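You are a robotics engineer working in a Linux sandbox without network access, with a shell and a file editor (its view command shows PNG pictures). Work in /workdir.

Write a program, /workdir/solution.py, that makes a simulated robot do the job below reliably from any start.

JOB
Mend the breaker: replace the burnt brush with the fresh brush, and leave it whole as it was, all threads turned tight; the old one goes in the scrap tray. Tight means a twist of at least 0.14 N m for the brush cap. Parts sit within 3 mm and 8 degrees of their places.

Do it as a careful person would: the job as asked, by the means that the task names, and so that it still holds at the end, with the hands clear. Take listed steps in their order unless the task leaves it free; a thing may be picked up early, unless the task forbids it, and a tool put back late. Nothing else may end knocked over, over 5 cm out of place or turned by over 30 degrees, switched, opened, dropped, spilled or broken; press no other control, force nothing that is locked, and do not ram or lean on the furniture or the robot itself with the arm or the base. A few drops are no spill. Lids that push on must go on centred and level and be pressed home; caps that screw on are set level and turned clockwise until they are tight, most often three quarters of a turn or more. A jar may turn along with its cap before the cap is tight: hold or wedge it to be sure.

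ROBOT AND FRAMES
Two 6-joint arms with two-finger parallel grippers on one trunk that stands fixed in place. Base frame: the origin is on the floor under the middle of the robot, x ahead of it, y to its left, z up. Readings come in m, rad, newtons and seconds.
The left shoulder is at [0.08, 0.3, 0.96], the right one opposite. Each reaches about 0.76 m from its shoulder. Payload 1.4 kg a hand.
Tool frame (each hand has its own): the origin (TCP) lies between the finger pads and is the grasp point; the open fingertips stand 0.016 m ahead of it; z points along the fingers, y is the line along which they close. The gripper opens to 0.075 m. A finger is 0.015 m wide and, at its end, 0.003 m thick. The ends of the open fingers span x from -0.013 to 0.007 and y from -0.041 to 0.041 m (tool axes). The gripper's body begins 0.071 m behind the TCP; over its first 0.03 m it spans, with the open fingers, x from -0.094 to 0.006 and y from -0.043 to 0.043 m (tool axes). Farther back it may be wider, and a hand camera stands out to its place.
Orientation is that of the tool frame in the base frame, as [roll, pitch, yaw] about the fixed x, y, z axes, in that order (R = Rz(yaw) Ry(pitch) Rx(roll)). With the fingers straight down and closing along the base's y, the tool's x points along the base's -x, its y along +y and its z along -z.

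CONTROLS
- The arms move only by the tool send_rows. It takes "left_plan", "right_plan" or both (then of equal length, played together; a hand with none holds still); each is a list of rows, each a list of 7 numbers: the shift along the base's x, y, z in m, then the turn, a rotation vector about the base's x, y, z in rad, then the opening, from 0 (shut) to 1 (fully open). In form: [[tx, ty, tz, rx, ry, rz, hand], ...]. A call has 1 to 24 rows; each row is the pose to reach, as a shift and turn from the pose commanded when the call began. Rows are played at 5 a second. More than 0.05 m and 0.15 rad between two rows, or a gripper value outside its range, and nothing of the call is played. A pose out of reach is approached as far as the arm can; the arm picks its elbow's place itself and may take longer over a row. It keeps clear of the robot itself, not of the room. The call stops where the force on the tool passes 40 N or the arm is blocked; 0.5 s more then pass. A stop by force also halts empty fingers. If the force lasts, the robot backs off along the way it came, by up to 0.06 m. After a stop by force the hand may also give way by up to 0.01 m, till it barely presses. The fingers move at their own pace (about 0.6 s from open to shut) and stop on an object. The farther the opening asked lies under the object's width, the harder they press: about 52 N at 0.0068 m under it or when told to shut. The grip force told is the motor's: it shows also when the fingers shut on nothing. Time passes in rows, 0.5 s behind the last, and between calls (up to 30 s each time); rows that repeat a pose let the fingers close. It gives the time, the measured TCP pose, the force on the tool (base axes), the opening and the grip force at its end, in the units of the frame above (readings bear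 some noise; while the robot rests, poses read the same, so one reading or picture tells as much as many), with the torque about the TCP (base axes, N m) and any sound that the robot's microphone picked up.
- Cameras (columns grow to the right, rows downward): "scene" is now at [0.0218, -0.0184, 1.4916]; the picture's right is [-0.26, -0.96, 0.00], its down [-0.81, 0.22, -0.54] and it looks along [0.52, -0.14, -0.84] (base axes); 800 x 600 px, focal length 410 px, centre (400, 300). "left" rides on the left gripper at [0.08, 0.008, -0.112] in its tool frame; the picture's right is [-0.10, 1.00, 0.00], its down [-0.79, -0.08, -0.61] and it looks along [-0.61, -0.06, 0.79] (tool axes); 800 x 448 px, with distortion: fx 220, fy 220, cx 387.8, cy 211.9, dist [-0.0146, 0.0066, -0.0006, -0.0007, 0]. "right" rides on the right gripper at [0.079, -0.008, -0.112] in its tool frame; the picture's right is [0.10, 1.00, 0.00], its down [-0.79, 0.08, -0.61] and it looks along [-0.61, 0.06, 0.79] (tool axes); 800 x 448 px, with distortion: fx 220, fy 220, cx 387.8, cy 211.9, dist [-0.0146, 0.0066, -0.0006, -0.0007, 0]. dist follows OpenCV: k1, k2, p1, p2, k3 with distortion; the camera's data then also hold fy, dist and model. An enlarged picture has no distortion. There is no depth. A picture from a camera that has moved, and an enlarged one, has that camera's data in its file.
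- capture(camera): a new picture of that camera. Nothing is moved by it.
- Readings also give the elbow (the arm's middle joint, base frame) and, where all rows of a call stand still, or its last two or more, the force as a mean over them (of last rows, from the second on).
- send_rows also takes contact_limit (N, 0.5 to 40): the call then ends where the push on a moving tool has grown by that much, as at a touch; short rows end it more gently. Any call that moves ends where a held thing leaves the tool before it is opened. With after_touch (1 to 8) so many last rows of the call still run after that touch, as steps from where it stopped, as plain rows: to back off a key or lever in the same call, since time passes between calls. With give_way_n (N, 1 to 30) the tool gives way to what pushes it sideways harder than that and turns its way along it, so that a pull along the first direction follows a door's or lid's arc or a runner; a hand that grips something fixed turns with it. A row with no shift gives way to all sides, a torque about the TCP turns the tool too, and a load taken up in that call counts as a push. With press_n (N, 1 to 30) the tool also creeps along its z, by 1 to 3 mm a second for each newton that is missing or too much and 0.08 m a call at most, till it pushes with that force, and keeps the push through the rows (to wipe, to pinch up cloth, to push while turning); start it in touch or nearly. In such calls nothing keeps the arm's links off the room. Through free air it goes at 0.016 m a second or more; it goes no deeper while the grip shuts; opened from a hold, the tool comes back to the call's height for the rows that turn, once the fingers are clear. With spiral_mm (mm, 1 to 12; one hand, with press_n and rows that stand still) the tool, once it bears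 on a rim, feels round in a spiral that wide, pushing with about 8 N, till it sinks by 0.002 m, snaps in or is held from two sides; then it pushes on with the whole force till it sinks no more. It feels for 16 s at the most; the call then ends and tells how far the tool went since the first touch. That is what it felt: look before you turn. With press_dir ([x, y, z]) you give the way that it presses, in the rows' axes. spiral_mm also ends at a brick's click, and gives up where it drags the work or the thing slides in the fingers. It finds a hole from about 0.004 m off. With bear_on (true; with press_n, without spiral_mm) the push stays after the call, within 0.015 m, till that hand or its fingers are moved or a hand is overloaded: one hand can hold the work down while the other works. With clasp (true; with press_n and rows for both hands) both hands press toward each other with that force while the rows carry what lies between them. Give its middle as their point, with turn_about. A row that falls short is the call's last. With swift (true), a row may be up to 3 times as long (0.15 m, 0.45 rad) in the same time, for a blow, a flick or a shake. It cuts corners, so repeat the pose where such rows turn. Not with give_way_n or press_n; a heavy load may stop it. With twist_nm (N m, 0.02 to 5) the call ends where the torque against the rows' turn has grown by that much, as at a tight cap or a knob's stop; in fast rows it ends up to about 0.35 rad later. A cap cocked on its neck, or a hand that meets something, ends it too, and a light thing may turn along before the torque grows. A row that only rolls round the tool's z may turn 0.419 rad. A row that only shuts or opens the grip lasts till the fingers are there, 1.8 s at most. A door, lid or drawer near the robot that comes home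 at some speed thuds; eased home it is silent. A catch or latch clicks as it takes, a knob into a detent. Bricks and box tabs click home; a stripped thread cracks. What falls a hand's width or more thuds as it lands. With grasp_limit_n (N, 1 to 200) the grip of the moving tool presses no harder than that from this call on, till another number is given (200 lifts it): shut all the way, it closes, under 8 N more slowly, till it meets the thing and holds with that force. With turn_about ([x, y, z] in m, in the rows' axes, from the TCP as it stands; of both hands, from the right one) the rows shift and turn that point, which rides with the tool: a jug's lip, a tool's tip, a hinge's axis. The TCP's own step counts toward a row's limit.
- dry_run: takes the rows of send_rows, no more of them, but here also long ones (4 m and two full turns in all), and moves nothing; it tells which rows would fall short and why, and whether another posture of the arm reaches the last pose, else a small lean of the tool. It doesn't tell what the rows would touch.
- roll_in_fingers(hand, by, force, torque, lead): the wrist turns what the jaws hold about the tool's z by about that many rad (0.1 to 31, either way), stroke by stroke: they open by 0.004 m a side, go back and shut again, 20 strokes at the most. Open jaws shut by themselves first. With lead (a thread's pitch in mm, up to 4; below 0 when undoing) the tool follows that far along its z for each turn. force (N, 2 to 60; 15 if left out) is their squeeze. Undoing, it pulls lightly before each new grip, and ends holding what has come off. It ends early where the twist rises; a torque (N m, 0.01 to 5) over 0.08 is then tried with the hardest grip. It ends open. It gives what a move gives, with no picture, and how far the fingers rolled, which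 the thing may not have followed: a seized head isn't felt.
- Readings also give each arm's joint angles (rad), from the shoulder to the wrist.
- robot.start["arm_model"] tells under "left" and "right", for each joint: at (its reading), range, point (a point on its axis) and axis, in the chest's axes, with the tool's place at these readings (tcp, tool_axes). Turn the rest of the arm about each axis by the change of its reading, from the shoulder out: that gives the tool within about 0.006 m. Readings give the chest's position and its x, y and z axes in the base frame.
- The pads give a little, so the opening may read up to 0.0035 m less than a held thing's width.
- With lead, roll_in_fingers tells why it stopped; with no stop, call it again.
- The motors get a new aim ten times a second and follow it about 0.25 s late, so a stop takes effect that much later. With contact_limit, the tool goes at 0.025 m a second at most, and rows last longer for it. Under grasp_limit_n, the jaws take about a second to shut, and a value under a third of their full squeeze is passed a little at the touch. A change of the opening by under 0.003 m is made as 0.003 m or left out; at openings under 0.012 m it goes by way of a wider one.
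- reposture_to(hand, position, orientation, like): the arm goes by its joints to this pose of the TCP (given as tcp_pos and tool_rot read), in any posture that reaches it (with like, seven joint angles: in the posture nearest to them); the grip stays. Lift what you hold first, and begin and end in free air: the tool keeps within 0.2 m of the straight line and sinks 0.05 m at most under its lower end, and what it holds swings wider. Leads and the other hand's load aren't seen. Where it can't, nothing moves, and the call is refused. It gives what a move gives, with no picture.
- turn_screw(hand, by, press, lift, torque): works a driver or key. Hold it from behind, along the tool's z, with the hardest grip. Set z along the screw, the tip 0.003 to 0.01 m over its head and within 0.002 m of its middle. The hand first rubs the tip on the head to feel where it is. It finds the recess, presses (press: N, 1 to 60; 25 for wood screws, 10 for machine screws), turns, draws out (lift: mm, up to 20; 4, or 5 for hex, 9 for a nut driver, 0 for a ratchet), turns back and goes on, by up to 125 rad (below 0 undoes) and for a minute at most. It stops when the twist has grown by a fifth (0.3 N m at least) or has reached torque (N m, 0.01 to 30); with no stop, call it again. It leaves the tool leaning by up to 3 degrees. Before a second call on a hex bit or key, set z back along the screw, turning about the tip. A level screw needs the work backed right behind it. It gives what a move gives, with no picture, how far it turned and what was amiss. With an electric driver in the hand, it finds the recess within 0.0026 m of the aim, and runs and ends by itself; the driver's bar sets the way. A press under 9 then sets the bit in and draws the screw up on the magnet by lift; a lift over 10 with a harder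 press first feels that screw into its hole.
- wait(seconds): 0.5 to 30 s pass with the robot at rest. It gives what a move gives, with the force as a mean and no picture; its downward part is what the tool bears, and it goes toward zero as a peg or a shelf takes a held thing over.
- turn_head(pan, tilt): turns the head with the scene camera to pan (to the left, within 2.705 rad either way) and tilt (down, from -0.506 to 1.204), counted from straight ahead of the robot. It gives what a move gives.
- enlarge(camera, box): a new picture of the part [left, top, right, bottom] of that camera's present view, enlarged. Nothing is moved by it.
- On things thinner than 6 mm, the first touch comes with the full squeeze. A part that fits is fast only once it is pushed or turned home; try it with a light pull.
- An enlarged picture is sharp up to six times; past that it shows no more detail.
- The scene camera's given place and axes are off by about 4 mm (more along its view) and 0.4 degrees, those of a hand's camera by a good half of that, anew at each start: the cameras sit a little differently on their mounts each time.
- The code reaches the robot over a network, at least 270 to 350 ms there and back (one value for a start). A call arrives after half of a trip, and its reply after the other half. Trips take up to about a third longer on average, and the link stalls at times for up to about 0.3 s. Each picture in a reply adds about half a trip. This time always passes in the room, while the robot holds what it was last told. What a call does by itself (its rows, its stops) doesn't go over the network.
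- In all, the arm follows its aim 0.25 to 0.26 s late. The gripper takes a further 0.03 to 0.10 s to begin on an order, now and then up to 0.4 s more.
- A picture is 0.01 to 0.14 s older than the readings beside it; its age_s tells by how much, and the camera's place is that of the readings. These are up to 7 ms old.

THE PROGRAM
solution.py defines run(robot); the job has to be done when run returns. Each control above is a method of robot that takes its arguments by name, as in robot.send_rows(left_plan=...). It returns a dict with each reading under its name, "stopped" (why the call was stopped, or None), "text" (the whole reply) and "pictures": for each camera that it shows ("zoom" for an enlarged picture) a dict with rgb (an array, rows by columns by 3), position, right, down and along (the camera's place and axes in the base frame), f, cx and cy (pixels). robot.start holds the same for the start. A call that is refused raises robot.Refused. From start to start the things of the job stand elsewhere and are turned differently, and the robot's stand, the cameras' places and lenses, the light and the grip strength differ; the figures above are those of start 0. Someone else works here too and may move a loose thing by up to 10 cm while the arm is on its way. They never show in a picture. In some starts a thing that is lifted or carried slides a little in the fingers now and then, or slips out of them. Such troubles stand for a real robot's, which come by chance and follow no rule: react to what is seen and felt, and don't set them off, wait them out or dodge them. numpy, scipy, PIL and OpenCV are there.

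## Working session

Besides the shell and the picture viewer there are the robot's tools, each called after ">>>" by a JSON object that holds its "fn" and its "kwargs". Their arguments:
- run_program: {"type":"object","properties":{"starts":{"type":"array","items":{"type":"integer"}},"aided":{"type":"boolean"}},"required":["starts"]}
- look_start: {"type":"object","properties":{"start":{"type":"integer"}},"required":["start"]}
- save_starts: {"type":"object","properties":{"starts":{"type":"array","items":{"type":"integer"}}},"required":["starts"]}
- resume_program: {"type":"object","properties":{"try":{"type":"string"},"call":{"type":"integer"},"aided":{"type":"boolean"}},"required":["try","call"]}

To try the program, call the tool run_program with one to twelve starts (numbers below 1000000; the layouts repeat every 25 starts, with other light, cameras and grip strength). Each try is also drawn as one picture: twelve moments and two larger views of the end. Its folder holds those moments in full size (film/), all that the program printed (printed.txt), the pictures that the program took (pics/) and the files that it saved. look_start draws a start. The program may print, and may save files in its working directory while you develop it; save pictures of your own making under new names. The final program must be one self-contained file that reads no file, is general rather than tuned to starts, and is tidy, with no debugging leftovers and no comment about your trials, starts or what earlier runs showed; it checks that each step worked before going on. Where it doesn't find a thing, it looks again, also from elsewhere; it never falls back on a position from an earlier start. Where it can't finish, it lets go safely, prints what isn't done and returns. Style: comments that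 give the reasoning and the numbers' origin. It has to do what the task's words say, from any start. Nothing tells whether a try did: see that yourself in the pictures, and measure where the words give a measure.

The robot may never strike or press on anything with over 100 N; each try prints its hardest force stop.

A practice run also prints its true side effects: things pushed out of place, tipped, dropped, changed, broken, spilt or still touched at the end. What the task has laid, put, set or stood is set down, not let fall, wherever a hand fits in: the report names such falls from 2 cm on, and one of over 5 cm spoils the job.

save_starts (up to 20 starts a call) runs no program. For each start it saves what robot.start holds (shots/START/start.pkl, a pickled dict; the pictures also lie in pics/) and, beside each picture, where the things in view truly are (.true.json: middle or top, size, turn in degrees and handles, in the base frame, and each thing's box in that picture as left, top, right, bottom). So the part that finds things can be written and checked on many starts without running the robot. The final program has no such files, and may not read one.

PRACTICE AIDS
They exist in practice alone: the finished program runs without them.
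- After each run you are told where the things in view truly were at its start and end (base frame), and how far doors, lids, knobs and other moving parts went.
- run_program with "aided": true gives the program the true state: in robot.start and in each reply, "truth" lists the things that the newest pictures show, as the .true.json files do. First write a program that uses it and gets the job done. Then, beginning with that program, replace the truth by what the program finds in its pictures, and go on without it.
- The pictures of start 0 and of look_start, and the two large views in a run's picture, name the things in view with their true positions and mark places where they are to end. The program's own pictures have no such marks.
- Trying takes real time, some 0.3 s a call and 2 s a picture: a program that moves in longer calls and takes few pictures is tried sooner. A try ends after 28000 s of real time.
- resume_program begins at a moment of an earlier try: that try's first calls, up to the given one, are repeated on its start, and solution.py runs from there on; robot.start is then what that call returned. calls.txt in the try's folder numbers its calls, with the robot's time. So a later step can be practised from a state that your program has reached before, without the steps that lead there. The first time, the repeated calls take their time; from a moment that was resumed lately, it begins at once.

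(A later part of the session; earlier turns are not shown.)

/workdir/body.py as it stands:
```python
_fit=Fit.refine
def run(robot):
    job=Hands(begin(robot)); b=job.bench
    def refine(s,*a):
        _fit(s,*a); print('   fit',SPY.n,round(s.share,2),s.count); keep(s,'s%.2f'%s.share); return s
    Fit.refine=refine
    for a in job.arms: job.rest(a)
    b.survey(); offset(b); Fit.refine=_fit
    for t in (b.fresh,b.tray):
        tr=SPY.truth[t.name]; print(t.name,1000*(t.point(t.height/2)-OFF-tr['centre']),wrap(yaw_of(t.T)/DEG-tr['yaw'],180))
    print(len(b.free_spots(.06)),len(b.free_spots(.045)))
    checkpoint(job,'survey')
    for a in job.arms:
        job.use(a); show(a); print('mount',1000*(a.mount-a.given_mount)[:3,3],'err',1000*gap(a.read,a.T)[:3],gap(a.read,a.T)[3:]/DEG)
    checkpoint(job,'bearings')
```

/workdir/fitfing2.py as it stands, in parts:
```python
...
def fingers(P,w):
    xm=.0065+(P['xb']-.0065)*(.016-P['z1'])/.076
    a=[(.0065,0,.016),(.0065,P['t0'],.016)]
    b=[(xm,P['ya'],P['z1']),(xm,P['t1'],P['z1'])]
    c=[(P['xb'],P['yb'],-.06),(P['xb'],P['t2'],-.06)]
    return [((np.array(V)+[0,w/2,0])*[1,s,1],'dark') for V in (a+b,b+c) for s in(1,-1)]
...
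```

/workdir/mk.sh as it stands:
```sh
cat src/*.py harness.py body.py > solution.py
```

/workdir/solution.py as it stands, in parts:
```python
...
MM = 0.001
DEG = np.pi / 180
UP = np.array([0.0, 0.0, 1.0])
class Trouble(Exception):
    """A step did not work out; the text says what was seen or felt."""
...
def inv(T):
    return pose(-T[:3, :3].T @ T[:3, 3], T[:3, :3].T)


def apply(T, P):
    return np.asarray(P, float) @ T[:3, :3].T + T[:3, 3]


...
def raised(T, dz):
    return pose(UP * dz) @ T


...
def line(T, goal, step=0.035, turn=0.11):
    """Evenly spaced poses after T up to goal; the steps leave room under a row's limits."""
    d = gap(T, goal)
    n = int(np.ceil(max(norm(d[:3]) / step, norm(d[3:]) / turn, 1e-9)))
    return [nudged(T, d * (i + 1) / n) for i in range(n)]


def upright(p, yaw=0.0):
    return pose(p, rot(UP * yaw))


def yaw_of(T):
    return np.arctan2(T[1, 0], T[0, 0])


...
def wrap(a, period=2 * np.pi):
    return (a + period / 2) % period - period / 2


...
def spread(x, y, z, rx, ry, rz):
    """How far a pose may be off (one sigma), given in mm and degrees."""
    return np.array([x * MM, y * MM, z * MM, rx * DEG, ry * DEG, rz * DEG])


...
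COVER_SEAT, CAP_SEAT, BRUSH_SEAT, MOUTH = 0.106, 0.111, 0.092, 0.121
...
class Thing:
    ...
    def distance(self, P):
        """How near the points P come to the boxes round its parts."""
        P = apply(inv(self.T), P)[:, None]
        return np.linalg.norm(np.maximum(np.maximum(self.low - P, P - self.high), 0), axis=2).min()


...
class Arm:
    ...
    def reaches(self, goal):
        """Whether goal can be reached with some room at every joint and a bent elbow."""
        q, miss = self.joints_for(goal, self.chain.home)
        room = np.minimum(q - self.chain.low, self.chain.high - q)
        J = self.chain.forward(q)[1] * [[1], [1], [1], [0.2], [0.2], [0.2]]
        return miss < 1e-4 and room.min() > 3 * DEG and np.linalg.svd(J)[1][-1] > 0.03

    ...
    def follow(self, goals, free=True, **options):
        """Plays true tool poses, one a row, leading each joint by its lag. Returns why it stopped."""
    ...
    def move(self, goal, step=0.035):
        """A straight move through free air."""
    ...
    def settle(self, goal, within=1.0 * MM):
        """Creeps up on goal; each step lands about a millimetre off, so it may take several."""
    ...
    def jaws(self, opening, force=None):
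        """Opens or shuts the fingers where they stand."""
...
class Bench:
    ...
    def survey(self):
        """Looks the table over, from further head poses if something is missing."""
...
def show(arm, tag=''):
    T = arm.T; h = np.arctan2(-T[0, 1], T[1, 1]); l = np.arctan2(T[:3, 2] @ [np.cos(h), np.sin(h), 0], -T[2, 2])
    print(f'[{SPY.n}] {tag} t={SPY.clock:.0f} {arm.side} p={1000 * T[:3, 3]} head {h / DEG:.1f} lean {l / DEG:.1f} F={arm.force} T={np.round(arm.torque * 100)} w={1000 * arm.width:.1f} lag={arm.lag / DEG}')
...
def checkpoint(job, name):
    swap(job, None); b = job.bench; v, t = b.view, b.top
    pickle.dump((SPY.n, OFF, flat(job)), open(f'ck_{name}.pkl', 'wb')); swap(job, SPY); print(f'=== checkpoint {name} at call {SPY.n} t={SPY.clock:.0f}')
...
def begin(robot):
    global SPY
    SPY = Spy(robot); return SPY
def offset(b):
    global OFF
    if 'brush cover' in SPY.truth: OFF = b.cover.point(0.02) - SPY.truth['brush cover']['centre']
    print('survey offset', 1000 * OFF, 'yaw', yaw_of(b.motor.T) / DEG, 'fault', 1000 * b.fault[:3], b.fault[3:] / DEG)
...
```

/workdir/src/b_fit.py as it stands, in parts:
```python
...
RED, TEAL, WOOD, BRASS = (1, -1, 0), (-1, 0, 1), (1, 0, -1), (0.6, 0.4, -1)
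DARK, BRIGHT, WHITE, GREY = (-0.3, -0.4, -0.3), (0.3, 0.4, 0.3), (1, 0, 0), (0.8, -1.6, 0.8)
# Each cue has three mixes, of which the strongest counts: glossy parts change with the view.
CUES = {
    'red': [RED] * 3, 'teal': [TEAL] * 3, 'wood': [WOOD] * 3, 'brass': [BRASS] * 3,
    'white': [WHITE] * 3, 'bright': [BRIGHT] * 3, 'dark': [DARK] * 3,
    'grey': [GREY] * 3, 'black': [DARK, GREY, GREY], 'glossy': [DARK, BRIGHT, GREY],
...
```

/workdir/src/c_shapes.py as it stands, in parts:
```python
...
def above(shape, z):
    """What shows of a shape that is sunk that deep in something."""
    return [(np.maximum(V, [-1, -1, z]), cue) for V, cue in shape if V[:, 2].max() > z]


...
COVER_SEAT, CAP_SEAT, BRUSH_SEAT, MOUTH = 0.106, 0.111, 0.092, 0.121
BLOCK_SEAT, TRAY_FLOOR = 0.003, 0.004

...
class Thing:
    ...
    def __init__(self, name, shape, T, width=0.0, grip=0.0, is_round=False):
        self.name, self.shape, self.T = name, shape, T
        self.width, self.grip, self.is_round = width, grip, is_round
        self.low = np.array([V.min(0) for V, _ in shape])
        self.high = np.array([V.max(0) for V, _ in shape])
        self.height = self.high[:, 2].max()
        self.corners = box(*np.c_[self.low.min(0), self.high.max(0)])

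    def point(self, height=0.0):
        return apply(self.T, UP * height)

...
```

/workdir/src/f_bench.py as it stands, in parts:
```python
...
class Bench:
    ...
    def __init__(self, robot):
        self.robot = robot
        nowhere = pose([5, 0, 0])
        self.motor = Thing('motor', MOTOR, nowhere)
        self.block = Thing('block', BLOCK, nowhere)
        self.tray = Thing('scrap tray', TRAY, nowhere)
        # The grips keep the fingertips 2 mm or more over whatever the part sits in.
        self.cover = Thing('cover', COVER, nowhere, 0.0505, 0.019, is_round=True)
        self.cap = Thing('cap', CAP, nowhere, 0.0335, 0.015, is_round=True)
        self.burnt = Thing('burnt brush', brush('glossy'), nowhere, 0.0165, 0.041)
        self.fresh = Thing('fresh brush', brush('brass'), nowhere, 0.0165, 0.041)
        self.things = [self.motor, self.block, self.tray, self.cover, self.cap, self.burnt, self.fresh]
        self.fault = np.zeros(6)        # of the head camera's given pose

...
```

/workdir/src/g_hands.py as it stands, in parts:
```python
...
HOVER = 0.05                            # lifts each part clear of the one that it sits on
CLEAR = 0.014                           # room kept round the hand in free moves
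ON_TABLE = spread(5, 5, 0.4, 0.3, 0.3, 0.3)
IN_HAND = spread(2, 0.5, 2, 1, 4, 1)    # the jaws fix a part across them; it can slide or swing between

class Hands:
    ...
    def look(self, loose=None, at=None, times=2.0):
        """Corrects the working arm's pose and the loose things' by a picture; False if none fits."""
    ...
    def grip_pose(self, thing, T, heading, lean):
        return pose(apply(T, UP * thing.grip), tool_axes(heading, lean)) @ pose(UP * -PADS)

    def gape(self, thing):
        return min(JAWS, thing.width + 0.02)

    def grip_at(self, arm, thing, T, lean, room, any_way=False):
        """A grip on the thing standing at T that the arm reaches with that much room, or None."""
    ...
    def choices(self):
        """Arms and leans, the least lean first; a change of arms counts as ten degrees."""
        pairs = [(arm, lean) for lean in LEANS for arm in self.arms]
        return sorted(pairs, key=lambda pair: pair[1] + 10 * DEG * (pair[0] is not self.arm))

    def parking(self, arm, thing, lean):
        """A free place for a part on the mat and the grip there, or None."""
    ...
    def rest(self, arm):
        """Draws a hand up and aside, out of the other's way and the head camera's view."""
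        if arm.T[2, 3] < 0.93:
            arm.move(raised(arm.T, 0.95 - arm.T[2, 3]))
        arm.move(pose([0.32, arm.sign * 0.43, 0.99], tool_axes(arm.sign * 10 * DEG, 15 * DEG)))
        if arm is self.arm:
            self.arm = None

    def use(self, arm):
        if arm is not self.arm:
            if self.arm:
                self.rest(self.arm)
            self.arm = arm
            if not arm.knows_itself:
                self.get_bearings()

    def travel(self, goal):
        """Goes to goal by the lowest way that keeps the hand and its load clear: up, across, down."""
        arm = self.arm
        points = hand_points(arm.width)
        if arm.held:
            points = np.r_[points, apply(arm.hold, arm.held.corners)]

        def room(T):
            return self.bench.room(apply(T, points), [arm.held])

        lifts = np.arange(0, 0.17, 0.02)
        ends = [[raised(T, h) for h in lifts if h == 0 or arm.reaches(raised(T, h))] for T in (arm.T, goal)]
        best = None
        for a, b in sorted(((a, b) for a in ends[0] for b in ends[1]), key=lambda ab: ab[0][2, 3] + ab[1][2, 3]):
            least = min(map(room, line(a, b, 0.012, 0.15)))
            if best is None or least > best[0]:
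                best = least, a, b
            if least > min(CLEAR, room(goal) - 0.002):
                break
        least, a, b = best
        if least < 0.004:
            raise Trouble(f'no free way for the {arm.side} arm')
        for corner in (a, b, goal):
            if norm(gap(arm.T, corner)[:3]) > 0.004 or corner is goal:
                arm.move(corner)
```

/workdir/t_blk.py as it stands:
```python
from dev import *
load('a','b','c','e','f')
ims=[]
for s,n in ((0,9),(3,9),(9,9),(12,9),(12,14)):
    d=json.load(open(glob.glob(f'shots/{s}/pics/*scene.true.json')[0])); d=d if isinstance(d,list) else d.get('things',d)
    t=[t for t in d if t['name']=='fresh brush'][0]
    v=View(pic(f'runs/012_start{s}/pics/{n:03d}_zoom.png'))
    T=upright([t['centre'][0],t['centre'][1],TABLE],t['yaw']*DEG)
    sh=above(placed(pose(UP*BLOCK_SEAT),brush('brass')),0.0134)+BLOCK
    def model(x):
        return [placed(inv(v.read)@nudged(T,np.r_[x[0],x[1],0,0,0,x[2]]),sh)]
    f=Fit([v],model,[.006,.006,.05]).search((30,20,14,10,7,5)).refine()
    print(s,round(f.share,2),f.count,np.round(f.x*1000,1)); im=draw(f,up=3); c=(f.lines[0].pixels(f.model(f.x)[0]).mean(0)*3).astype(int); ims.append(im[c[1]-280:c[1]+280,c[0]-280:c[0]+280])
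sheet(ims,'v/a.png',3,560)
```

View /workdir/v/a.png

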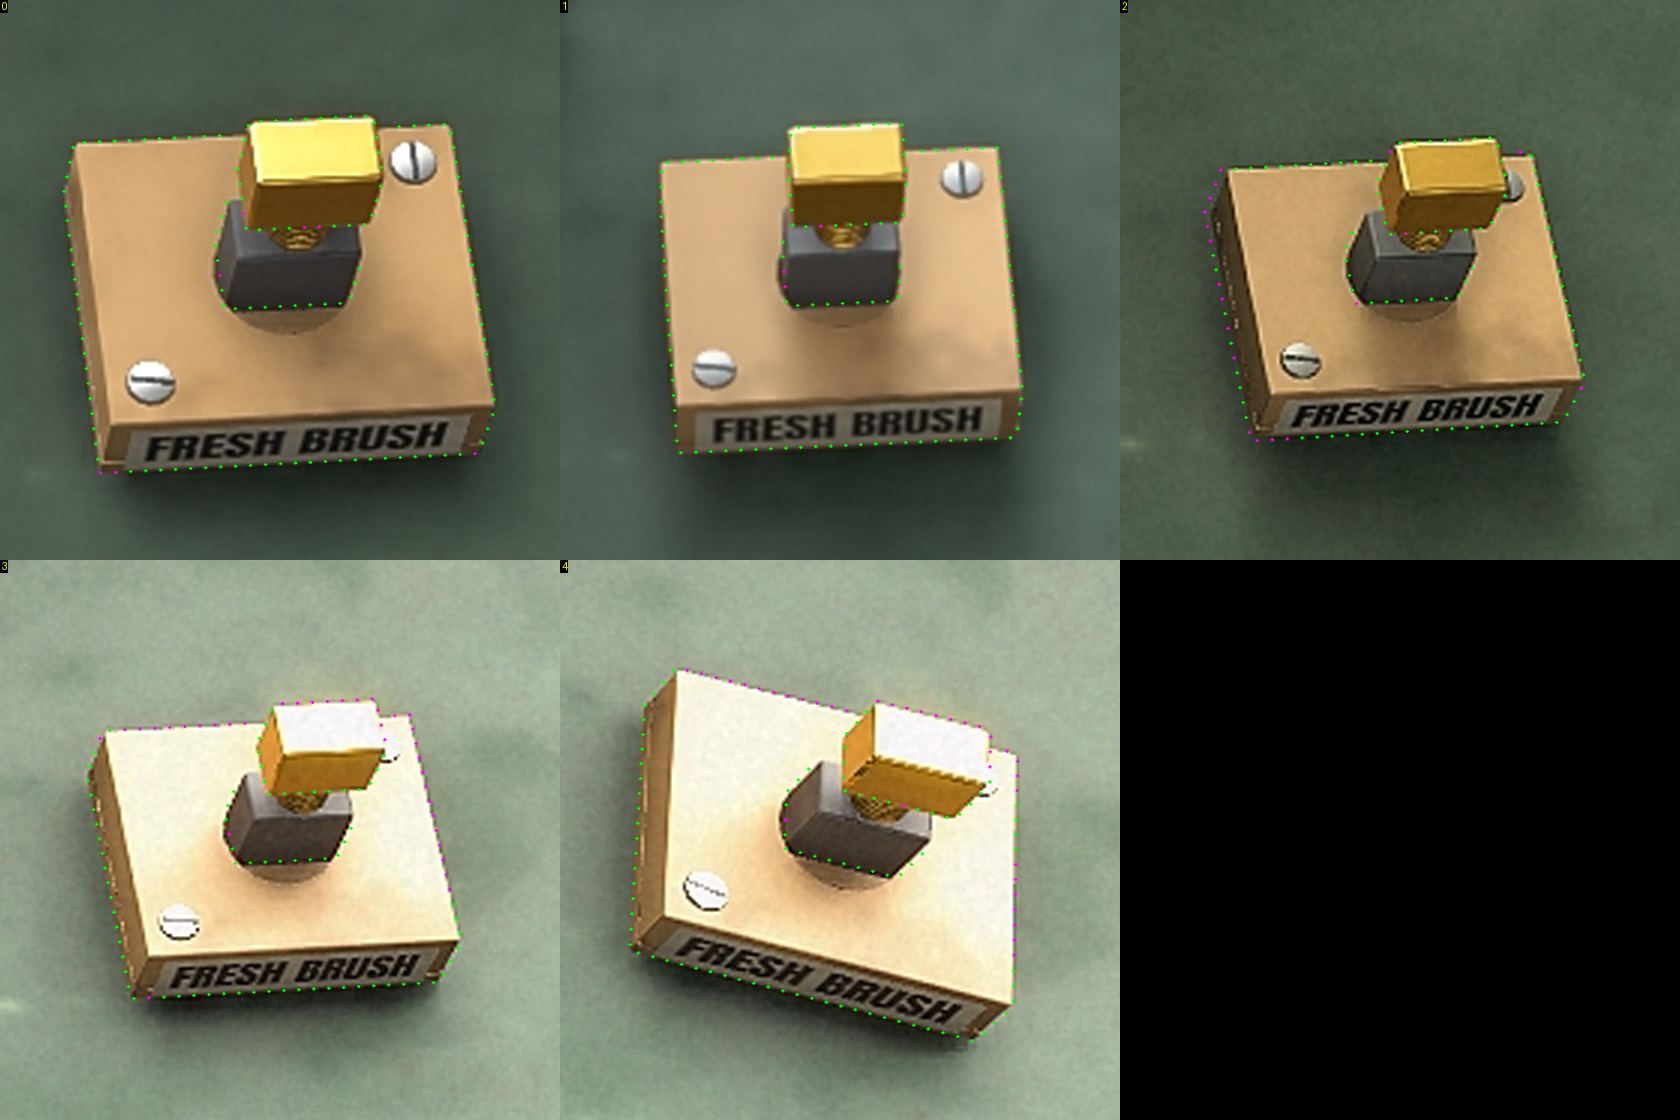

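```bash
cd /workdir && python3 - <<'EOF'
s=open('src/b_fit.py').read()
s=s.replace("""# Each cue has three mixes, of which the strongest counts: glossy parts change with the view.
CUES = {
    'red': [RED] * 3, 'teal': [TEAL] * 3, 'wood': [WOOD] * 3, 'brass': [BRASS] * 3,
""","""GLARE = (0.15, 0.2, 0.15)
# Each cue has three mixes, of which the strongest counts: glossy parts change with the view,
# and pale ones lose their colour in a strong light.
CUES = {
    'red': [RED] * 3, 'teal': [TEAL] * 3, 'wood': [WOOD, WOOD, GLARE], 'brass': [BRASS, BRASS, GLARE],
""")
open('src/b_fit.py','w').write(s)
s=open('src/c_shapes.py').read()
s=s.replace("""        self.name, self.shape, self.T = name, shape, T
""","""        self.name, self.whole, self.shape, self.T = name, shape, shape, T
""")
s=s.replace("""    def point(self, height=0.0):""","""    def sink(self, depth):
        self.shape = above(self.whole, depth)

    def point(self, height=0.0):""")
s=s.replace("BLOCK_SEAT, TRAY_FLOOR = 0.003, 0.004","BLOCK_SEAT, TRAY_FLOOR = 0.003, 0.004")
open('src/c_shapes.py','w').write(s)
s=open('src/f_bench.py').read()
s=s.replace("""        self.fault = np.zeros(6) ""","""        self.burnt.sink(MOUTH - BRUSH_SEAT)
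        self.fresh.sink(self.block.height - BLOCK_SEAT)
        self.fault = np.zeros(6) """)
open('src/f_bench.py','w').write(s)
EOF
python3 t_blk.py; sed -i 's/^    Fit.refine=refine$/    pass/' body.py; sh mk.sh
```

```text
0 0.95 127 [-0.5  2.4  0.8]
3 0.97 115 [ 7.  -4.7 -5.6]
9 0.83 92 [-7.1  3.8 11.7]
12 0.94 103 [-0.9  1.2  6.2]
12 0.95 117 [-0.6  1.2  6.7]
```

>>> {"fn": "run_program", "kwargs": {"starts": [0,3,9,12], "aided": true}}

```text
start 0: the program ran to its end; ended at 30 s after 24 calls; force stops 0; side effects: none; picture: runs/013_start0/film.png
truly, at the start (base frame, m): fresh brush middle [0.435, -0.08, 0.765], turned -81.0 degrees; brush cover middle [0.393, 0.055, 0.866], turned -81.0 degrees; scrap top [0.288, -0.063, 0.744], turned -75.0 degrees; red tray middle [0.276, 0.376, 0.758], turned -81.0 degrees; scrap tray middle [0.288, -0.063, 0.754], turned -75.0 degrees; brush leaflet middle [0.622, 0.11, 0.873], turned -85.0 degrees
truly, at the end (base frame, m): fresh brush middle [0.435, -0.08, 0.765], turned -81.0 degrees; brush cover middle [0.393, 0.055, 0.866], turned -81.0 degrees; scrap top [0.288, -0.063, 0.744], turned -75.0 degrees; scrap tray middle [0.288, -0.063, 0.754], turned -75.0 degrees; red tray middle [0.276, 0.376, 0.758], turned -81.0 degrees; brush leaflet middle [0.622, 0.11, 0.873], turned -85.0 degrees
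survey offset [-7.6 -0.4 -0. ] yaw -80.83893337638764 fault [-3.2 -0.4  0.4] [-0.2  0.3  0. ]
fresh brush [-0.7  0.2 -0.2] 0.15297783455730496
scrap tray [0.3 0.1 0. ] 0.2405291559226157
218 391
=== checkpoint survey at call 9 t=8
   [15] look left d=[-11.7 -16.2   4.9][-3.8 -4.7  3.1] [('motor', 138, 0.89)]
   [16] look left d=[-0.  -0.1 -0.1][ 0.  -0.1  0. ] [('motor', 290, 0.9)]
[16]  t=17 left p=[315.7  47.1 957.6] head -2.4 lean 14.8 F=[-0.7  1.2 -0.9] T=[-1.  2.  2.] w=75.0 lag=[ 0.4  0.3  0.2 -0.2  0.5  0.5]
mount [-1.1 -1.6 -1.9] err [-11.3 -15.8   4.8] [-3.7 -4.7  3.3]
   [23] look right d=[-10.8  10.4   3.4][ 2.7 -3.1 -1.1] [('motor', 111, 0.88)]
   [24] look right d=[-1.7  1.   0.2][-0.2 -0.4 -0.3] [('motor', 242, 0.93)]
[24]  t=28 right p=[317.9  40.7 955.2] head 22.6 lean 14.4 F=[-1.5 -1.2 -0.5] T=[ 0. -2.  2.] w=75.0 lag=[ 0.2  0.6 -0.5  0.5 -0.1  0.3]
mount [-4.2 -1.6  3.6] err [-11.9  11.    3.6] [ 2.5 -3.6 -1.5]
=== checkpoint bearings at call 24 t=28

start 3: the program ran to its end; ended at 31 s after 24 calls; force stops 0; side effects: none; picture: runs/013_start3/film.png
truly, at the start (base frame, m): fresh brush middle [0.485, 0.02, 0.765], turned -81.0 degrees; brush cover middle [0.443, 0.155, 0.866], turned -81.0 degrees; scrap top [0.307, 0.156, 0.744], turned -46.0 degrees; scrap tray middle [0.307, 0.156, 0.754], turned -46.0 degrees; red tray middle [0.326, 0.476, 0.758], turned -81.0 degrees; brush leaflet middle [0.633, 0.28, 0.873], turned -89.0 degrees
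truly, at the end (base frame, m): fresh brush middle [0.485, 0.02, 0.765], turned -81.0 degrees; brush cover middle [0.443, 0.155, 0.866], turned -81.0 degrees; scrap top [0.307, 0.156, 0.744], turned -46.0 degrees; scrap tray middle [0.307, 0.156, 0.754], turned -46.0 degrees; red tray middle [0.326, 0.476, 0.758], turned -81.0 degrees; brush leaflet middle [0.633, 0.28, 0.873], turned -89.0 degrees
survey offset [-2.3 -3.7  0. ] yaw -81.22299985332405 fault [-1.3 -0.1 -1.5] [0.  0.5 0. ]
fresh brush [-1.1 -0.5 -0.2] -0.27437243123006283
scrap tray [ 0.9  0.4 -0. ] -0.21995863186447195
203 373
=== checkpoint survey at call 9 t=8
   [15] look left d=[-0.   4.3 -1.1][ 4.8  1.7 -2.1] [('motor', 130, 0.9)]
   [16] look left d=[-0.7 -0.7 -0.2][ 0.2 -0.3  0. ] [('motor', 276, 0.9)]
[16]  t=17 left p=[380.8 163.1 947.8] head -8.0 lean 8.2 F=[-1.1  0.1 -0.9] T=[-3.  0. -1.] w=74.6 lag=[ 0.2  0.4 -0.5  0.4  0.2  0.2]
mount [ 2.4 -0.7 -0.3] err [-0.4  4.2 -1.4] [ 5.   1.4 -2. ]
   [23] look right d=[  1.5 -20.5  -8.6][-2.4  3.5 -2.6] [('motor', 134, 0.92)]
   [24] look right d=[0.2 0.6 0.4][-0.1  0.1 -0.1] [('motor', 280, 0.89)]
[24]  t=29 right p=[389.3 104.  940.6] head 21.1 lean 25.9 F=[-0.2 -0.9 -0.3] T=[ 1.  3. -4.] w=74.6 lag=[ 0.2  0.8 -1.   0.7  0.3 -0.1]
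mount [-3.1 -1.   4.2] err [  2.6 -20.6  -8.2] [-2.5  3.6 -2.8]
=== checkpoint bearings at call 24 t=29

start 9: the program ran to its end; ended at 31 s after 24 calls; force stops 0; side effects: none; picture: runs/013_start9/film.png
truly, at the start (base frame, m): fresh brush middle [0.485, -0.18, 0.765], turned -81.0 degrees; brush cover middle [0.443, -0.045, 0.866], turned -81.0 degrees; scrap top [0.321, -0.138, 0.744], turned -161.0 degrees; red tray middle [0.326, 0.276, 0.758], turned -81.0 degrees; scrap tray middle [0.321, -0.138, 0.754], turned -161.0 degrees; brush leaflet middle [0.661, 0.087, 0.873], turned -81.0 degrees
truly, at the end (base frame, m): fresh brush middle [0.485, -0.18, 0.765], turned -81.0 degrees; brush cover middle [0.443, -0.045, 0.866], turned -81.0 degrees; scrap top [0.321, -0.138, 0.744], turned -161.0 degrees; scrap tray middle [0.321, -0.138, 0.754], turned -161.0 degrees; red tray middle [0.326, 0.276, 0.758], turned -81.0 degrees; brush leaflet middle [0.661, 0.087, 0.873], turned -81.0 degrees
survey offset [-7.8 -0.8 -0. ] yaw -81.17649607273519 fault [-3.7 -0.9  5.3] [-0.1  0.1 -0.1]
fresh brush [-1.9  0.2 -0.2] 0.08072061866226932
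scrap tray [-0.   0.6 -0. ] -0.13767627205686495
536 873
=== checkpoint survey at call 9 t=8
   [15] look left d=[-8.7 -1.2 -0.4][ 0.4  0.2 -2.7] [('motor', 130, 0.86)]
   [16] look left d=[ 0.3  0.2 -0.5][-0.1 -0.1  0. ] [('motor', 277, 0.91)]
[16]  t=17 left p=[367.6 -39.1 949.7] head -8.6 lean 9.9 F=[ 1.7 -1.1  0.1] T=[ 3.  4. -1.] w=75.1 lag=[ 0.1  0.4 -0.3  0.3  0.1  0.4]
mount [-0.  -0.1  1. ] err [-7.7 -0.3 -1. ] [ 0.3  0.1 -2.5]
   [23] look right d=[-8.5  0.8  0.7][ 1.3  0.7 -3. ] [('motor', 105, 0.91)]
   [24] look right d=[-2.2  0.5 -0.3][-0.  -0.7 -0.3] [('motor', 233, 0.94)]
[24]  t=29 right p=[370.9 -70.1 952.4] head 20.3 lean 10.3 F=[-2.3 -1.3 -0.4] T=[ 0. -3.  0.] w=74.8 lag=[ 0.3  0.5 -0.2  0.2  0.   0.4]
mount [ 3.2 -0.7 -1.8] err [-10.3   0.8   0.4] [ 1.3  0.1 -3.4]
=== checkpoint bearings at call 24 t=29

start 12: the program ran to its end; ended at 33 s after 24 calls; force stops 0; side effects: none; picture: runs/013_start12/film.png
truly, at the start (base frame, m): fresh brush middle [0.485, -0.18, 0.765], turned -81.0 degrees; brush cover middle [0.443, -0.045, 0.866], turned -81.0 degrees; scrap top [0.335, -0.226, 0.744], turned 153.0 degrees; red tray middle [0.326, 0.276, 0.758], turned -81.0 degrees; scrap tray middle [0.335, -0.226, 0.754], turned 153.0 degrees; brush leaflet middle [0.678, 0.014, 0.873], turned -69.0 degrees
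truly, at the end (base frame, m): fresh brush middle [0.485, -0.18, 0.765], turned -81.0 degrees; brush cover middle [0.443, -0.045, 0.866], turned -81.0 degrees; scrap top [0.335, -0.226, 0.744], turned 153.0 degrees; scrap tray middle [0.335, -0.226, 0.754], turned 153.0 degrees; red tray middle [0.326, 0.276, 0.758], turned -81.0 degrees; brush leaflet middle [0.678, 0.014, 0.873], turned -69.0 degrees
survey offset [-11.6  -2.8  -0. ] yaw -80.66928287597291 fault [-3.4 -1.   4.4] [-0.2  0.6 -0.1]
fresh brush [-0.6  0.2 -0.2] 0.4677942365508443
scrap tray [ 1.1 -0.2 -0. ] 0.5503924851486204
730 1056
=== checkpoint survey at call 9 t=8
   [15] look left d=[-11.8  -0.3   0.3][-0.4  0.4 -0.4] [('motor', 127, 0.84)]
   [16] look left d=[-0.3 -2.2 -1.1][ 0.6 -0.5  0.8] [('motor', 276, 0.89)]
[16]  t=18 left p=[360.7 -45.3 948.6] head -5.0 lean 10.2 F=[-1.4  1.3 -1.6] T=[-5. -2. -2.] w=74.7 lag=[ 0.2 -0.2  0.6 -0.1  0.3  0.3]
mount [-1.5 -3.6  0.7] err [-11.8  -2.2  -0.8] [ 0.2 -0.2  0.4]
   [23] look right d=[ -9.  -10.5   0.1][-2.3  3.3  1.2] [('motor', 87, 0.92)]
   [24] look right d=[-0.6 -0.6 -1.3][ 0.2 -0.6  0.4] [('motor', 202, 0.92)]
[24]  t=31 right p=[367.7 -84.5 948.5] head 25.7 lean 6.5 F=[-0.9 -0.2 -0.5] T=[0. 2. 0.] w=74.7 lag=[ 0.2  0.3 -0.3  0.2 -0.1  0.3]
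mount [ 2.7  0.3 -1.4] err [ -9.2 -11.6  -1.2] [-2.1  2.6  1.5]
=== checkpoint bearings at call 24 t=31
```

```bash
cd /workdir && cat >> src/g_hands.py <<'EOF'
    # -- gripping and letting go

    def close_in(self, thing, G):
        """Brings the open jaws round a thing, looking on the way down; False if it isn't there."""
        arm = self.arm
        on_motor = self.bench.motor.distance(thing.T[None, :3, 3]) < 0.002
        doubt = ON_MOTOR if on_motor else ON_TABLE
        if not thing.is_round:
            doubt = doubt + spread(0, 0, 0, 0, 0, 5)
        grip = inv(thing.T) @ G
        arm.opening = self.gape(thing)
        self.travel(raised(G, HOVER))
        for height in (thing.height - thing.grip + 0.014, 0.0):
            if not self.look({thing: doubt}):
                return False
            arm.settle(raised(thing.T @ grip, height), 1.5 * MM)
        return True

    def pinch(self, thing, force):
        """Shuts the jaws; they pull a part to their middle, or the arm to the part."""
        arm = self.arm
        arm.jaws(0.0, force)
        if abs(arm.width - thing.width) > 3.5 * MM:
            return False
        arm.held, arm.hold = thing, inv(arm.T) @ thing.T
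        arm.hold[1, 3] -= apply(arm.hold, UP * thing.grip)[1]
        return True

    def let_go(self, thing):
        arm = self.arm
        arm.held = None
        arm.jaws(self.gape(thing))

    def over(self, G, T):
        """The tool pose nearest to G that stands the held thing at T."""
        arm = self.arm
        yaw = yaw_of(G @ arm.hold)
        if not arm.held.is_round:
            yaw += wrap(yaw_of(T) - yaw, np.pi)
        return upright(T[:3, 3], yaw) @ inv(arm.hold)

    def bring(self, G, T, height, within):
        """Carries the held thing to that height over T, seeing to how it lies in the fingers."""
        arm = self.arm
        self.travel(raised(self.over(G, T), HOVER))
        for stage in ((HOVER + height) / 2, height):
            if not self.look({arm.held: IN_HAND}):
                raise Trouble(f'the {arm.held.name} is not seen in the hand')
            arm.settle(raised(self.over(G, T), stage), within if stage == height else 3 * MM)

    def lower(self, goal, force):
        """Goes down to goal or to a touch; returns how far above goal the tool ends."""
        arm = self.arm
        arm.follow(line(arm.T, goal, 0.003), free=False, contact_limit=force)
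        return arm.T[2, 3] - goal[2, 3]

    def set_down(self, G, T):
        arm, thing = self.arm, self.arm.held
        self.bring(G, T, 0.008, 2 * MM)
        for _ in range(3):
            if self.lower(raised(self.over(G, T), -0.004), 6) < 0.0065:
                break
        else:
            raise Trouble(f'the {thing.name} stops short of its place')
        self.let_go(thing)
        thing.T = upright([*thing.point()[:2], T[2, 3]], yaw_of(thing.T))
        arm.move(raised(arm.T, HOVER))

EOF
python3 - <<'EOF'
s=open('/workdir/src/g_hands.py').read()
s=s.replace("IN_HAND = spread","ON_MOTOR = spread(0.5, 0.5, 1, 0.3, 0.3, 0.3)\nIN_HAND = spread")
s=s.replace("                arm.move(corner)\n\n\n","                arm.move(corner)\n\n")
open('/workdir/src/g_hands.py','w').write(s)
EOF
cat > src/h_job.py <<'EOF'

# ---------------------------------------------------------------- the job

class Job(Hands):

    def sweep(self, arm, lean):
        """The widest run of headings, to 120 degrees, through which the arm can turn the cap."""
        cap, T = self.bench.cap, self.bench.seat(CAP_SEAT)
        best, run = [], []
        for heading in self.broadside + DEG * np.arange(-80, 81, 10):
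            G = self.grip_pose(cap, T, heading, lean)
            run = run + [heading] if arm.reaches(G) and arm.reaches(raised(G, 0.03)) else []
            best = max(best, run, key=len)
        spare = max(len(best) - 13, 0)
        return best[spare // 2:][:13]

    def take_cover_off(self):
        cover = self.bench.cover
        for arm, lean in self.choices():
            G = self.grip_at(arm, cover, cover.T, lean, CLEAR)
            place = G is not None and self.parking(arm, cover, lean)
            if place:
                break
        else:
            raise Trouble('no arm reaches the cover and a free place')
        self.use(arm)
        if not (self.close_in(cover, G) and self.pinch(cover, 30)):
            raise Trouble('the cover is not gripped')
        show(arm, 'gripped')
        start = arm.T
        arm.follow(line(start, raised(start, 0.025), 0.004), free=False)
        show(arm, 'pulled')
        arm.move(raised(start, HOVER))
        self.set_down(place[1], place[0])
        show(arm, 'set down')

    def unscrew_cap(self):
        cap = self.bench.cap
        for arm, lean in self.choices():
            headings = self.sweep(arm, lean)
            place = len(headings) > 9 and self.parking(arm, cap, lean)
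            if place:
                break
        else:
            raise Trouble('no arm reaches the cap and a free place')
        self.use(arm)
        print('sweep', arm.side, lean / DEG, np.array(headings) / DEG)
        if not self.close_in(cap, self.grip_pose(cap, cap.T, np.median(headings), lean)):
            raise Trouble('the cap is not seen')
        for stroke in range(25):
            poses = [self.grip_pose(cap, cap.T, h, lean) for h in np.linspace(headings[0], headings[-1], 2 * len(headings) - 2)]
            arm.move(poses[0])
            arm.settle(poses[0], 1.5 * MM)
            if not self.pinch(cap, 30):
                raise Trouble('the cap is not gripped')
            arm.follow(poses[1:], free=False)
            show(arm, f'stroke {stroke}')
            z = arm.T[2, 3]
            arm.follow(line(poses[-1], raised(poses[-1], 0.012), 0.004), free=False)
            print('   rise', 1000 * (arm.T[2, 3] - z), arm.force)
            if arm.T[2, 3] - z > 0.007:
                break
            arm.follow(poses[-1:], free=False)
            seat = self.bench.seat(CAP_SEAT)
            self.let_go(cap)
            cap.T = raised(seat, min(0.005, 0.0006 * (stroke + 1)))
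            arm.follow(poses[::-1][:len(poses) // 2])
            self.look({cap: ON_MOTOR})
            arm.follow(poses[::-1][len(poses) // 2:])
        arm.move(raised(arm.T, HOVER - 0.012))
        self.set_down(place[1], place[0])

    def scrap_burnt_brush(self):
        burnt, tray = self.bench.burnt, self.bench.tray
        for arm, lean in self.choices():
            G = self.grip_at(arm, burnt, burnt.T, lean, CLEAR)
            T = raised(tray.T, TRAY_FLOOR)
            H = None if G is None else self.grip_at(arm, burnt, T, lean, CLEAR, any_way=True)
            if H is not None:
                break
        else:
            raise Trouble('no arm reaches the burnt brush and the scrap tray')
        self.use(arm)
        if not (self.close_in(burnt, G) and self.pinch(burnt, 20)):
            raise Trouble('the burnt brush is not gripped')
        show(arm, 'gripped')
        start = arm.T
        for h in (0.01, 0.02, 0.035, HOVER):
            arm.follow(line(arm.T, raised(start, h), 0.005), free=False)
            show(arm, 'pulled')
        burnt.sink(0)
        self.set_down(H, upright(T[:3, 3], yaw_of(H @ arm.hold)))

EOF
cat > body.py <<'EOF'
def run(robot):
    job=Job(begin(robot)); b=job.bench
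    for a in job.arms: job.rest(a)
    b.survey(); offset(b)
    checkpoint(job,'survey')
    job.take_cover_off(); checkpoint(job,'cover')
    job.unscrew_cap(); checkpoint(job,'cap')
    job.scrap_burnt_brush(); checkpoint(job,'burnt')
EOF
sh mk.sh; python3 -c "import ast;ast.parse(open('solution.py').read())"
```

```text
(no output)
```

>>> {"fn": "run_program", "kwargs": {"starts": [0], "aided": true}}

```text
start 0: the program ran to its end; ended at 306 s after 196 calls; force stops 0; side effects: none; picture: runs/014_start0/film.png
truly, at the start (base frame, m): fresh brush middle [0.435, -0.08, 0.765], turned -81.0 degrees; brush cover middle [0.393, 0.055, 0.866], turned -81.0 degrees; scrap top [0.288, -0.063, 0.744], turned -75.0 degrees; red tray middle [0.276, 0.376, 0.758], turned -81.0 degrees; scrap tray middle [0.288, -0.063, 0.754], turned -75.0 degrees; brush leaflet middle [0.622, 0.11, 0.873], turned -85.0 degrees
truly, at the end (base frame, m): fresh brush middle [0.435, -0.08, 0.765], turned -81.0 degrees; brush cap middle [0.509, 0.476, 0.755], turned -129.0 degrees; brush cover middle [0.525, 0.388, 0.76], turned -81.0 degrees; burnt brush middle [0.286, -0.059, 0.766], turned -41.0 degrees; scrap top [0.288, -0.063, 0.744], turned -75.0 degrees; scrap tray middle [0.288, -0.063, 0.754], turned -75.0 degrees; brush leaflet middle [0.614, 0.062, 0.873], turned -81.0 degrees; red tray middle [0.276, 0.376, 0.758], turned -81.0 degrees
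 look left d=[ 0.1  0.2 -0.2][0.  0.  0.1] [('motor', 376, 0.77), ('cap', 103, 0.99)] cap moved [ 0.4 -0.2 -0.5][ 0.  -0.1  0. ] vs truth [ 0.4 -0.2  0.3] tilt 0.1/0 yaw -81/161.0
[152] stroke 8 t=251 left p=[384.2  52.1 882.3] head 59.2 lean 10.9 F=[0.2 0.8 0.5] T=[ 1.  1. -4.] w=32.9 lag=[-0.4 -1.2  2.1 -1.5 -0.5 -0.1]
   rise 8.958206244937816 [-0.8  0.8 -1.6]
   [157] look left d=[ 0. -0. -0.][-0.  0. -0.] [('motor', 0, 0.0), ('cap', 55, 0.89)] cap moved [ 0.6  0.1 -0.3][-0.3  0.2  0. ] vs truth [2.7 5.1 2.5] tilt 0.5/1 yaw -11/-129.0
   [159] look left d=[-0.  0. -0.][-0.  0.  0.] [('motor', 0, 0.0), ('cap', 55, 0.93)] cap moved [ 0.1 -0.  -0.1][-0. -0.  0.] vs truth [1.9 5.2 2.4] tilt 0.3/1 yaw -11/-129.0
=== checkpoint cap at call 169 t=272
   [172] look left d=[ 0.1 -0.3 -0.2][-0.1 -0.1 -0.1] [('motor', 446, 0.89), ('burnt brush', 30, 0.97)] burnt brush moved [-0.  -0.  -0.1][ 0.  -0.  -0.4] vs truth [-0.  -0.  -0.2] tilt 0.0/0 yaw -81/-81.0
   [175] look left d=[-0.2  0.   0.1][-0.  -0.1 -0. ] [('motor', 451, 0.83), ('burnt brush', 35, 0.83)] burnt brush moved [0.  0.1 0.2][-0.   0.   0.4] vs truth [-0.  0. -0.] tilt 0.0/0 yaw -81/-81.0
[182] gripped t=288 left p=[383.5  54.6 881.4] head 9.2 lean 9.9 F=[ 0.4 -1.4  0.1] T=[ 2.  0. -1.] w=16.3 lag=[-0.1 -0.5  0.5 -0.1  0.2 -0.1]
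[183] pulled t=290 left p=[383.5  54.7 889.3] head 9.2 lean 9.7 F=[-0.4 -0.6 -0.9] T=[-6. -1.  0.] w=16.3 lag=[-0.1 -1.  -0.3  0.3  0.1 -0.1]
[184] pulled t=291 left p=[383.9  55.  898.3] head 9.2 lean 9.6 F=[ 1.1 -1.2 -0.7] T=[ 0.  0. -3.] w=16.3 lag=[-0.1 -1.2 -0.3  0.3  0.1 -0.1]
[185] pulled t=293 left p=[383.2  55.6 914.3] head 9.3 lean 9.5 F=[-1.4  0.7 -0.6] T=[ 0. -1. -3.] w=16.3 lag=[ 0.  -1.1 -0.2 -0.   0.1 -0. ]
[186] pulled t=294 left p=[383.7  54.8 929.8] head 9.3 lean 9.4 F=[-0.3 -0.4 -0.3] T=[-3. -4.  1.] w=16.3 lag=[ 0.1 -1.3  0.2 -0.2  0.1 -0.1]
   [190] look left d=[ 1.3 -1.   1. ][-0.1 -0.1 -0.1] [('motor', 56, 0.82), ('burnt brush', 61, 0.87)] burnt brush moved [ 2.  -0.1 -0.6][ 0.7 -0.6 -0. ] vs truth [ 0.  -0.9  1.4] tilt 1.0/1 yaw -41/-41.0
   [192] look left d=[ 0.1 -0.1  0.4][-0. -0.  0.] [('motor', 49, 0.88), ('burnt brush', 61, 0.89)] burnt brush moved [ 0.3  0.1 -0. ][-0.3  0.2  0. ] vs truth [ 0.2 -0.8  1.3] tilt 0.5/1 yaw -41/-41.0
   [194] NOTE ["stopped in row 4 (left hand): the force on the tool changed by as much as was asked; the commanded pose now lies on the row's line, as far along as the tool got"]
=== checkpoint burnt at call 196 t=306
```

View /workdir/runs/014_start0/film.png

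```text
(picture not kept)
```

```bash
cd /workdir && cut -c1-250 runs/014_start0/printed.txt | head -70
```

```text
survey offset [-8.5 -0.4 -0. ] yaw -80.83158937084401 fault [-3.6 -0.3  0.4] [-0.2  0.3  0. ]
=== checkpoint survey at call 9 t=8
   [15] look left d=[-12.  -16.    4.7][-3.8 -4.6  3.1] [('motor', 137, 0.9)]
   [16] look left d=[-0.4 -0.2  0. ][ 0.1 -0.2  0.1] [('motor', 276, 0.88)]
   [19] look left d=[-1.4  0.5 -1.5][ 0.2 -0.2  0.1] [('motor', 314, 0.89), ('cover', 94, 1.0)] cover moved [-0.2 -0.   0.4][ 0.  0. -0.] vs truth [-0.2 -0.   0.4] tilt 0.0/0 yaw -81/-81.0
   [25] look left d=[-0.2 -0.1  0.2][ 0. -0.  0.] [('motor', 325, 0.89), ('cover', 100, 1.0)] cover moved [-0.2 -0.   0.2][0. 0. 0.] vs truth [-0.4 -0.1  0.6] tilt 0.0/0 yaw -81/-81.0
[31] gripped t=34 left p=[383.2  53.  874.4] head 9.2 lean 10.1 F=[-1.1  1.4  0.1] T=[6. 0. 2.] w=50.3 lag=[ 0.   0.3 -0.1 -0.1  0.1 -0.1]
   [32] NOTE ['heard: pop']
[32] pulled t=36 left p=[383.3  53.  896.2] head 9.2 lean 9.7 F=[-0.2  0.4 -0.8] T=[ 1. -2.  2.] w=50.3 lag=[ 0.1 -1.2 -0.2  0.3  0.1 -0.2]
   [37] look left d=[-0. -0. -0.][0. 0. 0.] [('motor', 0, 0.0), ('cover', 45, 0.89)] cover moved [ 0.4  0.3 -0.5][-0.1  0.1  0. ] vs truth [3.3 1.6 0.6] tilt 0.3/1 yaw -81/-81.0
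   [39] look left d=[ 0. -0.  0.][ 0. -0.  0.] [('motor', 0, 0.0), ('cover', 46, 0.91)] cover moved [ 0.   0.  -0.2][-0.   0.2  0. ] vs truth [3.9 2.9 0.8] tilt 0.2/1 yaw -80/-80.0
[45] set down t=52 left p=[517.4 388.6 808.8] head 9.2 lean 10.0 F=[-1.9 -0.3 -0.6] T=[ 3. -4. -2.] w=70.3 lag=[ 0.2 -1.1 -0.5  0.5  0.3 -0.1]
=== checkpoint cover at call 45 t=52
sweep left 10.0 [-60.8 -50.8 -40.8 -30.8 -20.8 -10.8  -0.8   9.2  19.2  29.2  39.2  49.2  59.2]
   [48] look left d=[-0.5 -0.4 -0.2][ 0.1 -0.   0. ] [('motor', 369, 0.86), ('cap', 82, 0.96)] cap moved [ 0.3 -0.1  0.2][ 0.  -0.1  0. ] vs truth [ 0.3 -0.1  0.2] tilt 0.1/0 yaw -81/-81.0
   [50] look left d=[-0.4  0.   0.3][0.  0.  0.1] [('motor', 366, 0.82), ('cap', 90, 0.91)] cap moved [ 0.1 -0.1  0. ][ 0.  -0.1  0. ] vs truth [ 0.3 -0.2  0.2] tilt 0.2/0 yaw -81/-81.0
[59] stroke 0 t=75 left p=[383.3  52.8 875. ] head 58.9 lean 10.4 F=[-2.7  1.   0.3] T=[ 1.  2. -5.] w=33.1 lag=[-0.3 -0.8  0.7 -0.6  0.1  0.4]
   rise 0.39352575872464435 [-4.6  2.5 -6.2]
   [64] look left d=[-0.1  1.2  0.3][0.1 0.  0.1] [('motor', 376, 0.75), ('cap', 103, 0.96)] cap moved [ 0.4 -0.1  0.1][ 0.  -0.1 -0. ] vs truth [ 0.4 -0.1 -0.3] tilt 0.1/0 yaw -81/39.0
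[70] stroke 1 t=96 left p=[383.9  53.4 877.2] head 59.2 lean 10.8 F=[-5.6  3.5  0.1] T=[-30. -33.  -5.] w=32.9 lag=[-0.3 -0.8  1.2 -1.4 -0.3  0.1]
   rise 0.48325366415280513 [-2.9  1.9 -6.6]
   [75] look left d=[-0.3  0.3  0.2][0.1 0.  0.1] [('motor', 375, 0.76), ('cap', 104, 0.96)] cap moved [ 0.4 -0.1  0. ][ 0.  -0.1 -0. ] vs truth [ 0.4 -0.1  0.2] tilt 0.1/0 yaw -81/160.0
[81] stroke 2 t=118 left p=[383.7  52.5 877.9] head 59.0 lean 10.6 F=[-0.3  0.8  0. ] T=[-23. -13.  -6.] w=33.1 lag=[-0.3 -0.6  1.3 -1.  -0.3  0.2]
   rise 0.39828050854062713 [-4.9  2.2 -9.4]
   [86] look left d=[-0.   0.4  0.1][0.1 0.  0.1] [('motor', 375, 0.75), ('cap', 103, 0.97)] cap moved [ 0.4 -0.1 -0. ][ 0.  -0.1  0. ] vs truth [ 0.4 -0.1 -0.2] tilt 0.1/0 yaw -81/-80.0
[92] stroke 3 t=138 left p=[383.4  53.1 876.8] head 58.8 lean 10.7 F=[-2.3  0.9 -2.7] T=[ 3. 12. -7.] w=32.9 lag=[-0.5 -1.1  1.3 -0.7 -0.3  0.4]
   rise 0.6018385902436529 [ -5.1   3.7 -10. ]
   [97] look left d=[0.1 0.2 0.2][0.1 0.  0.1] [('motor', 376, 0.79), ('cap', 104, 0.98)] cap moved [ 0.4 -0.1 -0.1][ 0.  -0.1 -0. ] vs truth [ 0.4 -0.1  0.3] tilt 0.1/0 yaw -81/40.0
[104] stroke 4 t=161 left p=[382.6  52.1 877.1] head 58.8 lean 10.5 F=[-0.3 -1.  -3.2] T=[28. 43. -7.] w=33.1 lag=[-0.4 -0.5  0.4  0.  -0.   0.3]
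   rise 0.27878478415432895 [ -3.2   1.  -10.2]
   [109] look left d=[ 0.2  0.5 -0.1][ 0.  -0.   0.1] [('motor', 372, 0.76), ('cap', 103, 0.97)] cap moved [ 0.4 -0.1 -0.2][ 0.  -0.1  0. ] vs truth [ 0.3 -0.1 -0.2] tilt 0.1/0 yaw -81/160.0
[119] stroke 5 t=187 left p=[383.1  52.8 877.5] head 58.6 lean 10.3 F=[-1.6 -0.5 -1.2] T=[27. 26. -7.] w=32.9 lag=[-0.4 -0.5  0.3 -0.1  0.1  0.8]
   rise 0.47098751587781873 [-4.   1.8 -8.7]
   [124] look left d=[-0.1  0.  -0. ][0.1 0.  0.1] [('motor', 376, 0.79), ('cap', 104, 0.97)] cap moved [ 0.4 -0.1 -0.3][ 0.  -0.1  0. ] vs truth [ 0.4 -0.1  0.3] tilt 0.1/0 yaw -81/-80.0
[130] stroke 6 t=208 left p=[383.8  54.  877.9] head 58.9 lean 10.6 F=[-1.2  1.1  0. ] T=[-6. -7. -6.] w=32.9 lag=[-0.2 -0.9  0.7 -0.3 -0.2  0.5]
   rise 0.3814509600670313 [-3.6  1.5 -6.8]
   [135] look left d=[-0.1  0.1  0.1][-0.   0.1  0.1] [('motor', 377, 0.77), ('cap', 103, 0.99)] cap moved [ 0.4 -0.1 -0.4][ 0.  -0.1  0. ] vs truth [ 0.4 -0.1 -0.2] tilt 0.1/0 yaw -81/41.0
[141] stroke 7 t=230 left p=[383.   53.2 879.6] head 58.8 lean 11.2 F=[-3.8  2.8  0.7] T=[-4.  6. -6.] w=32.9 lag=[-0.5 -1.2  1.4 -1.2 -0.7  0.2]
   rise 0.3369100718435547 [-4.3  1.6 -7.4]
   [146] look left d=[ 0.1  0.2 -0.2][0.  0.  0.1] [('motor', 376, 0.77), ('cap', 103, 0.99)] cap moved [ 0.4 -0.2 -0.5][ 0.  -0.1  0. ] vs truth [ 0.4 -0.2  0.3] tilt 0.1/0 yaw -81/161.0
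[152] stroke 8 t=251 left p=[384.2  52.1 882.3] head 59.2 lean 10.9 F=[0.2 0.8 0.5] T=[ 1.  1. -4.] w=32.9 lag=[-0.4 -1.2  2.1 -1.5 -0.5 -0.1]
   rise 8.958206244937816 [-0.8  0.8 -1.6]
   [157] look left d=[ 0. -0. -0.][-0.  0. -0.] [('motor', 0, 0.0), ('cap', 55, 0.89)] cap moved [ 0.6  0.1 -0.3][-0.3  0.2  0. ] vs truth [2.7 5.1 2.5] tilt 0.5/1 yaw -11/-129.0
   [159] look left d=[-0.  0. -0.][-0.  0.  0.] [('motor', 0, 0.0), ('cap', 55, 0.93)] cap moved [ 0.1 -0.  -0.1][-0. -0.  0.] vs truth [1.9 5.2 2.4] tilt 0.3/1 yaw -11/-129.0
=== checkpoint cap at call 169 t=272
   [172] look left d=[ 0.1 -0.3 -0.2][-0.1 -0.1 -0.1] [('motor', 446, 0.89), ('burnt brush', 30, 0.97)] burnt brush moved [-0.  -0.  -0.1][ 0.  -0.  -0.4] vs truth [-0.  -0.  -0.2] tilt 0.0/0 yaw -81/-81.0
   [175] look left d=[-0.2  0.   0.1][-0.  -0.1 -0. ] [('motor', 451, 0.83), ('burnt brush', 35, 0.83)] burnt brush moved [0.  0.1 0.2][-0.   0.   0.4] vs truth [-0.  0. -0.] tilt 0.0/0 yaw -81/-81.0
[182] gripped t=288 left p=[383.5  54.6 881.4] head 9.2 lean 9.9 F=[ 0.4 -1.4  0.1] T=[ 2.  0. -1.] w=16.3 lag=[-0.1 -0.5  0.5 -0.1  0.2 -0.1]
[183] pulled t=290 left p=[383.5  54.7 889.3] head 9.2 lean 9.7 F=[-0.4 -0.6 -0.9] T=[-6. -1.  0.] w=16.3 lag=[-0.1 -1.  -0.3  0.3  0.1 -0.1]
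[184] pulled t=291 left p=[383.9  55.  898.3] head 9.2 lean 9.6 F=[ 1.1 -1.2 -0.7] T=[ 0.  0. -3.] w=16.3 lag=[-0.1 -1.2 -0.3  0.3  0.1 -0.1]
[185] pulled t=293 left p=[383.2  55.6 914.3] head 9.3 lean 9.5 F=[-1.4  0.7 -0.6] T=[ 0. -1. -3.] w=16.3 lag=[ 0.  -1.1 -0.2 -0.   0.1 -0. ]
[186] pulled t=294 left p=[383.7  54.8 929.8] head 9.3 lean 9.4 F=[-0.3 -0.4 -0.3] T=[-3. -4.  1.] w=16.3 lag=[ 0.1 -1.3  0.2 -0.2  0.1 -0.1]
   [190] look left d=[ 1.3 -1.   1. ][-0.1 -0.1 -0.1] [('motor', 56, 0.82), ('burnt brush', 61, 0.87)] burnt brush moved [ 2.  -0.1 -0.6][ 0.7 -0.6 -0. ] vs truth [ 0.  -0.9  1.4] tilt 1.0/1 yaw -41/-41.0
   [192] look left d=[ 0.1 -0.1  0.4][-0. -0.  0.] [('motor', 49, 0.88), ('burnt brush', 61, 0.89)] burnt brush moved [ 0.3  0.1 -0. ][-0.3  0.2  0. ] vs truth [ 0.2 -0.8  1.3] tilt 0.5/1 yaw -41/-41.0
   [194] NOTE ["stopped in row 4 (left hand): the force on the tool changed by as much as was asked; the commanded pose now lies on the row's line, as far along as the tool got"]
=== checkpoint burnt at call 196 t=306
```

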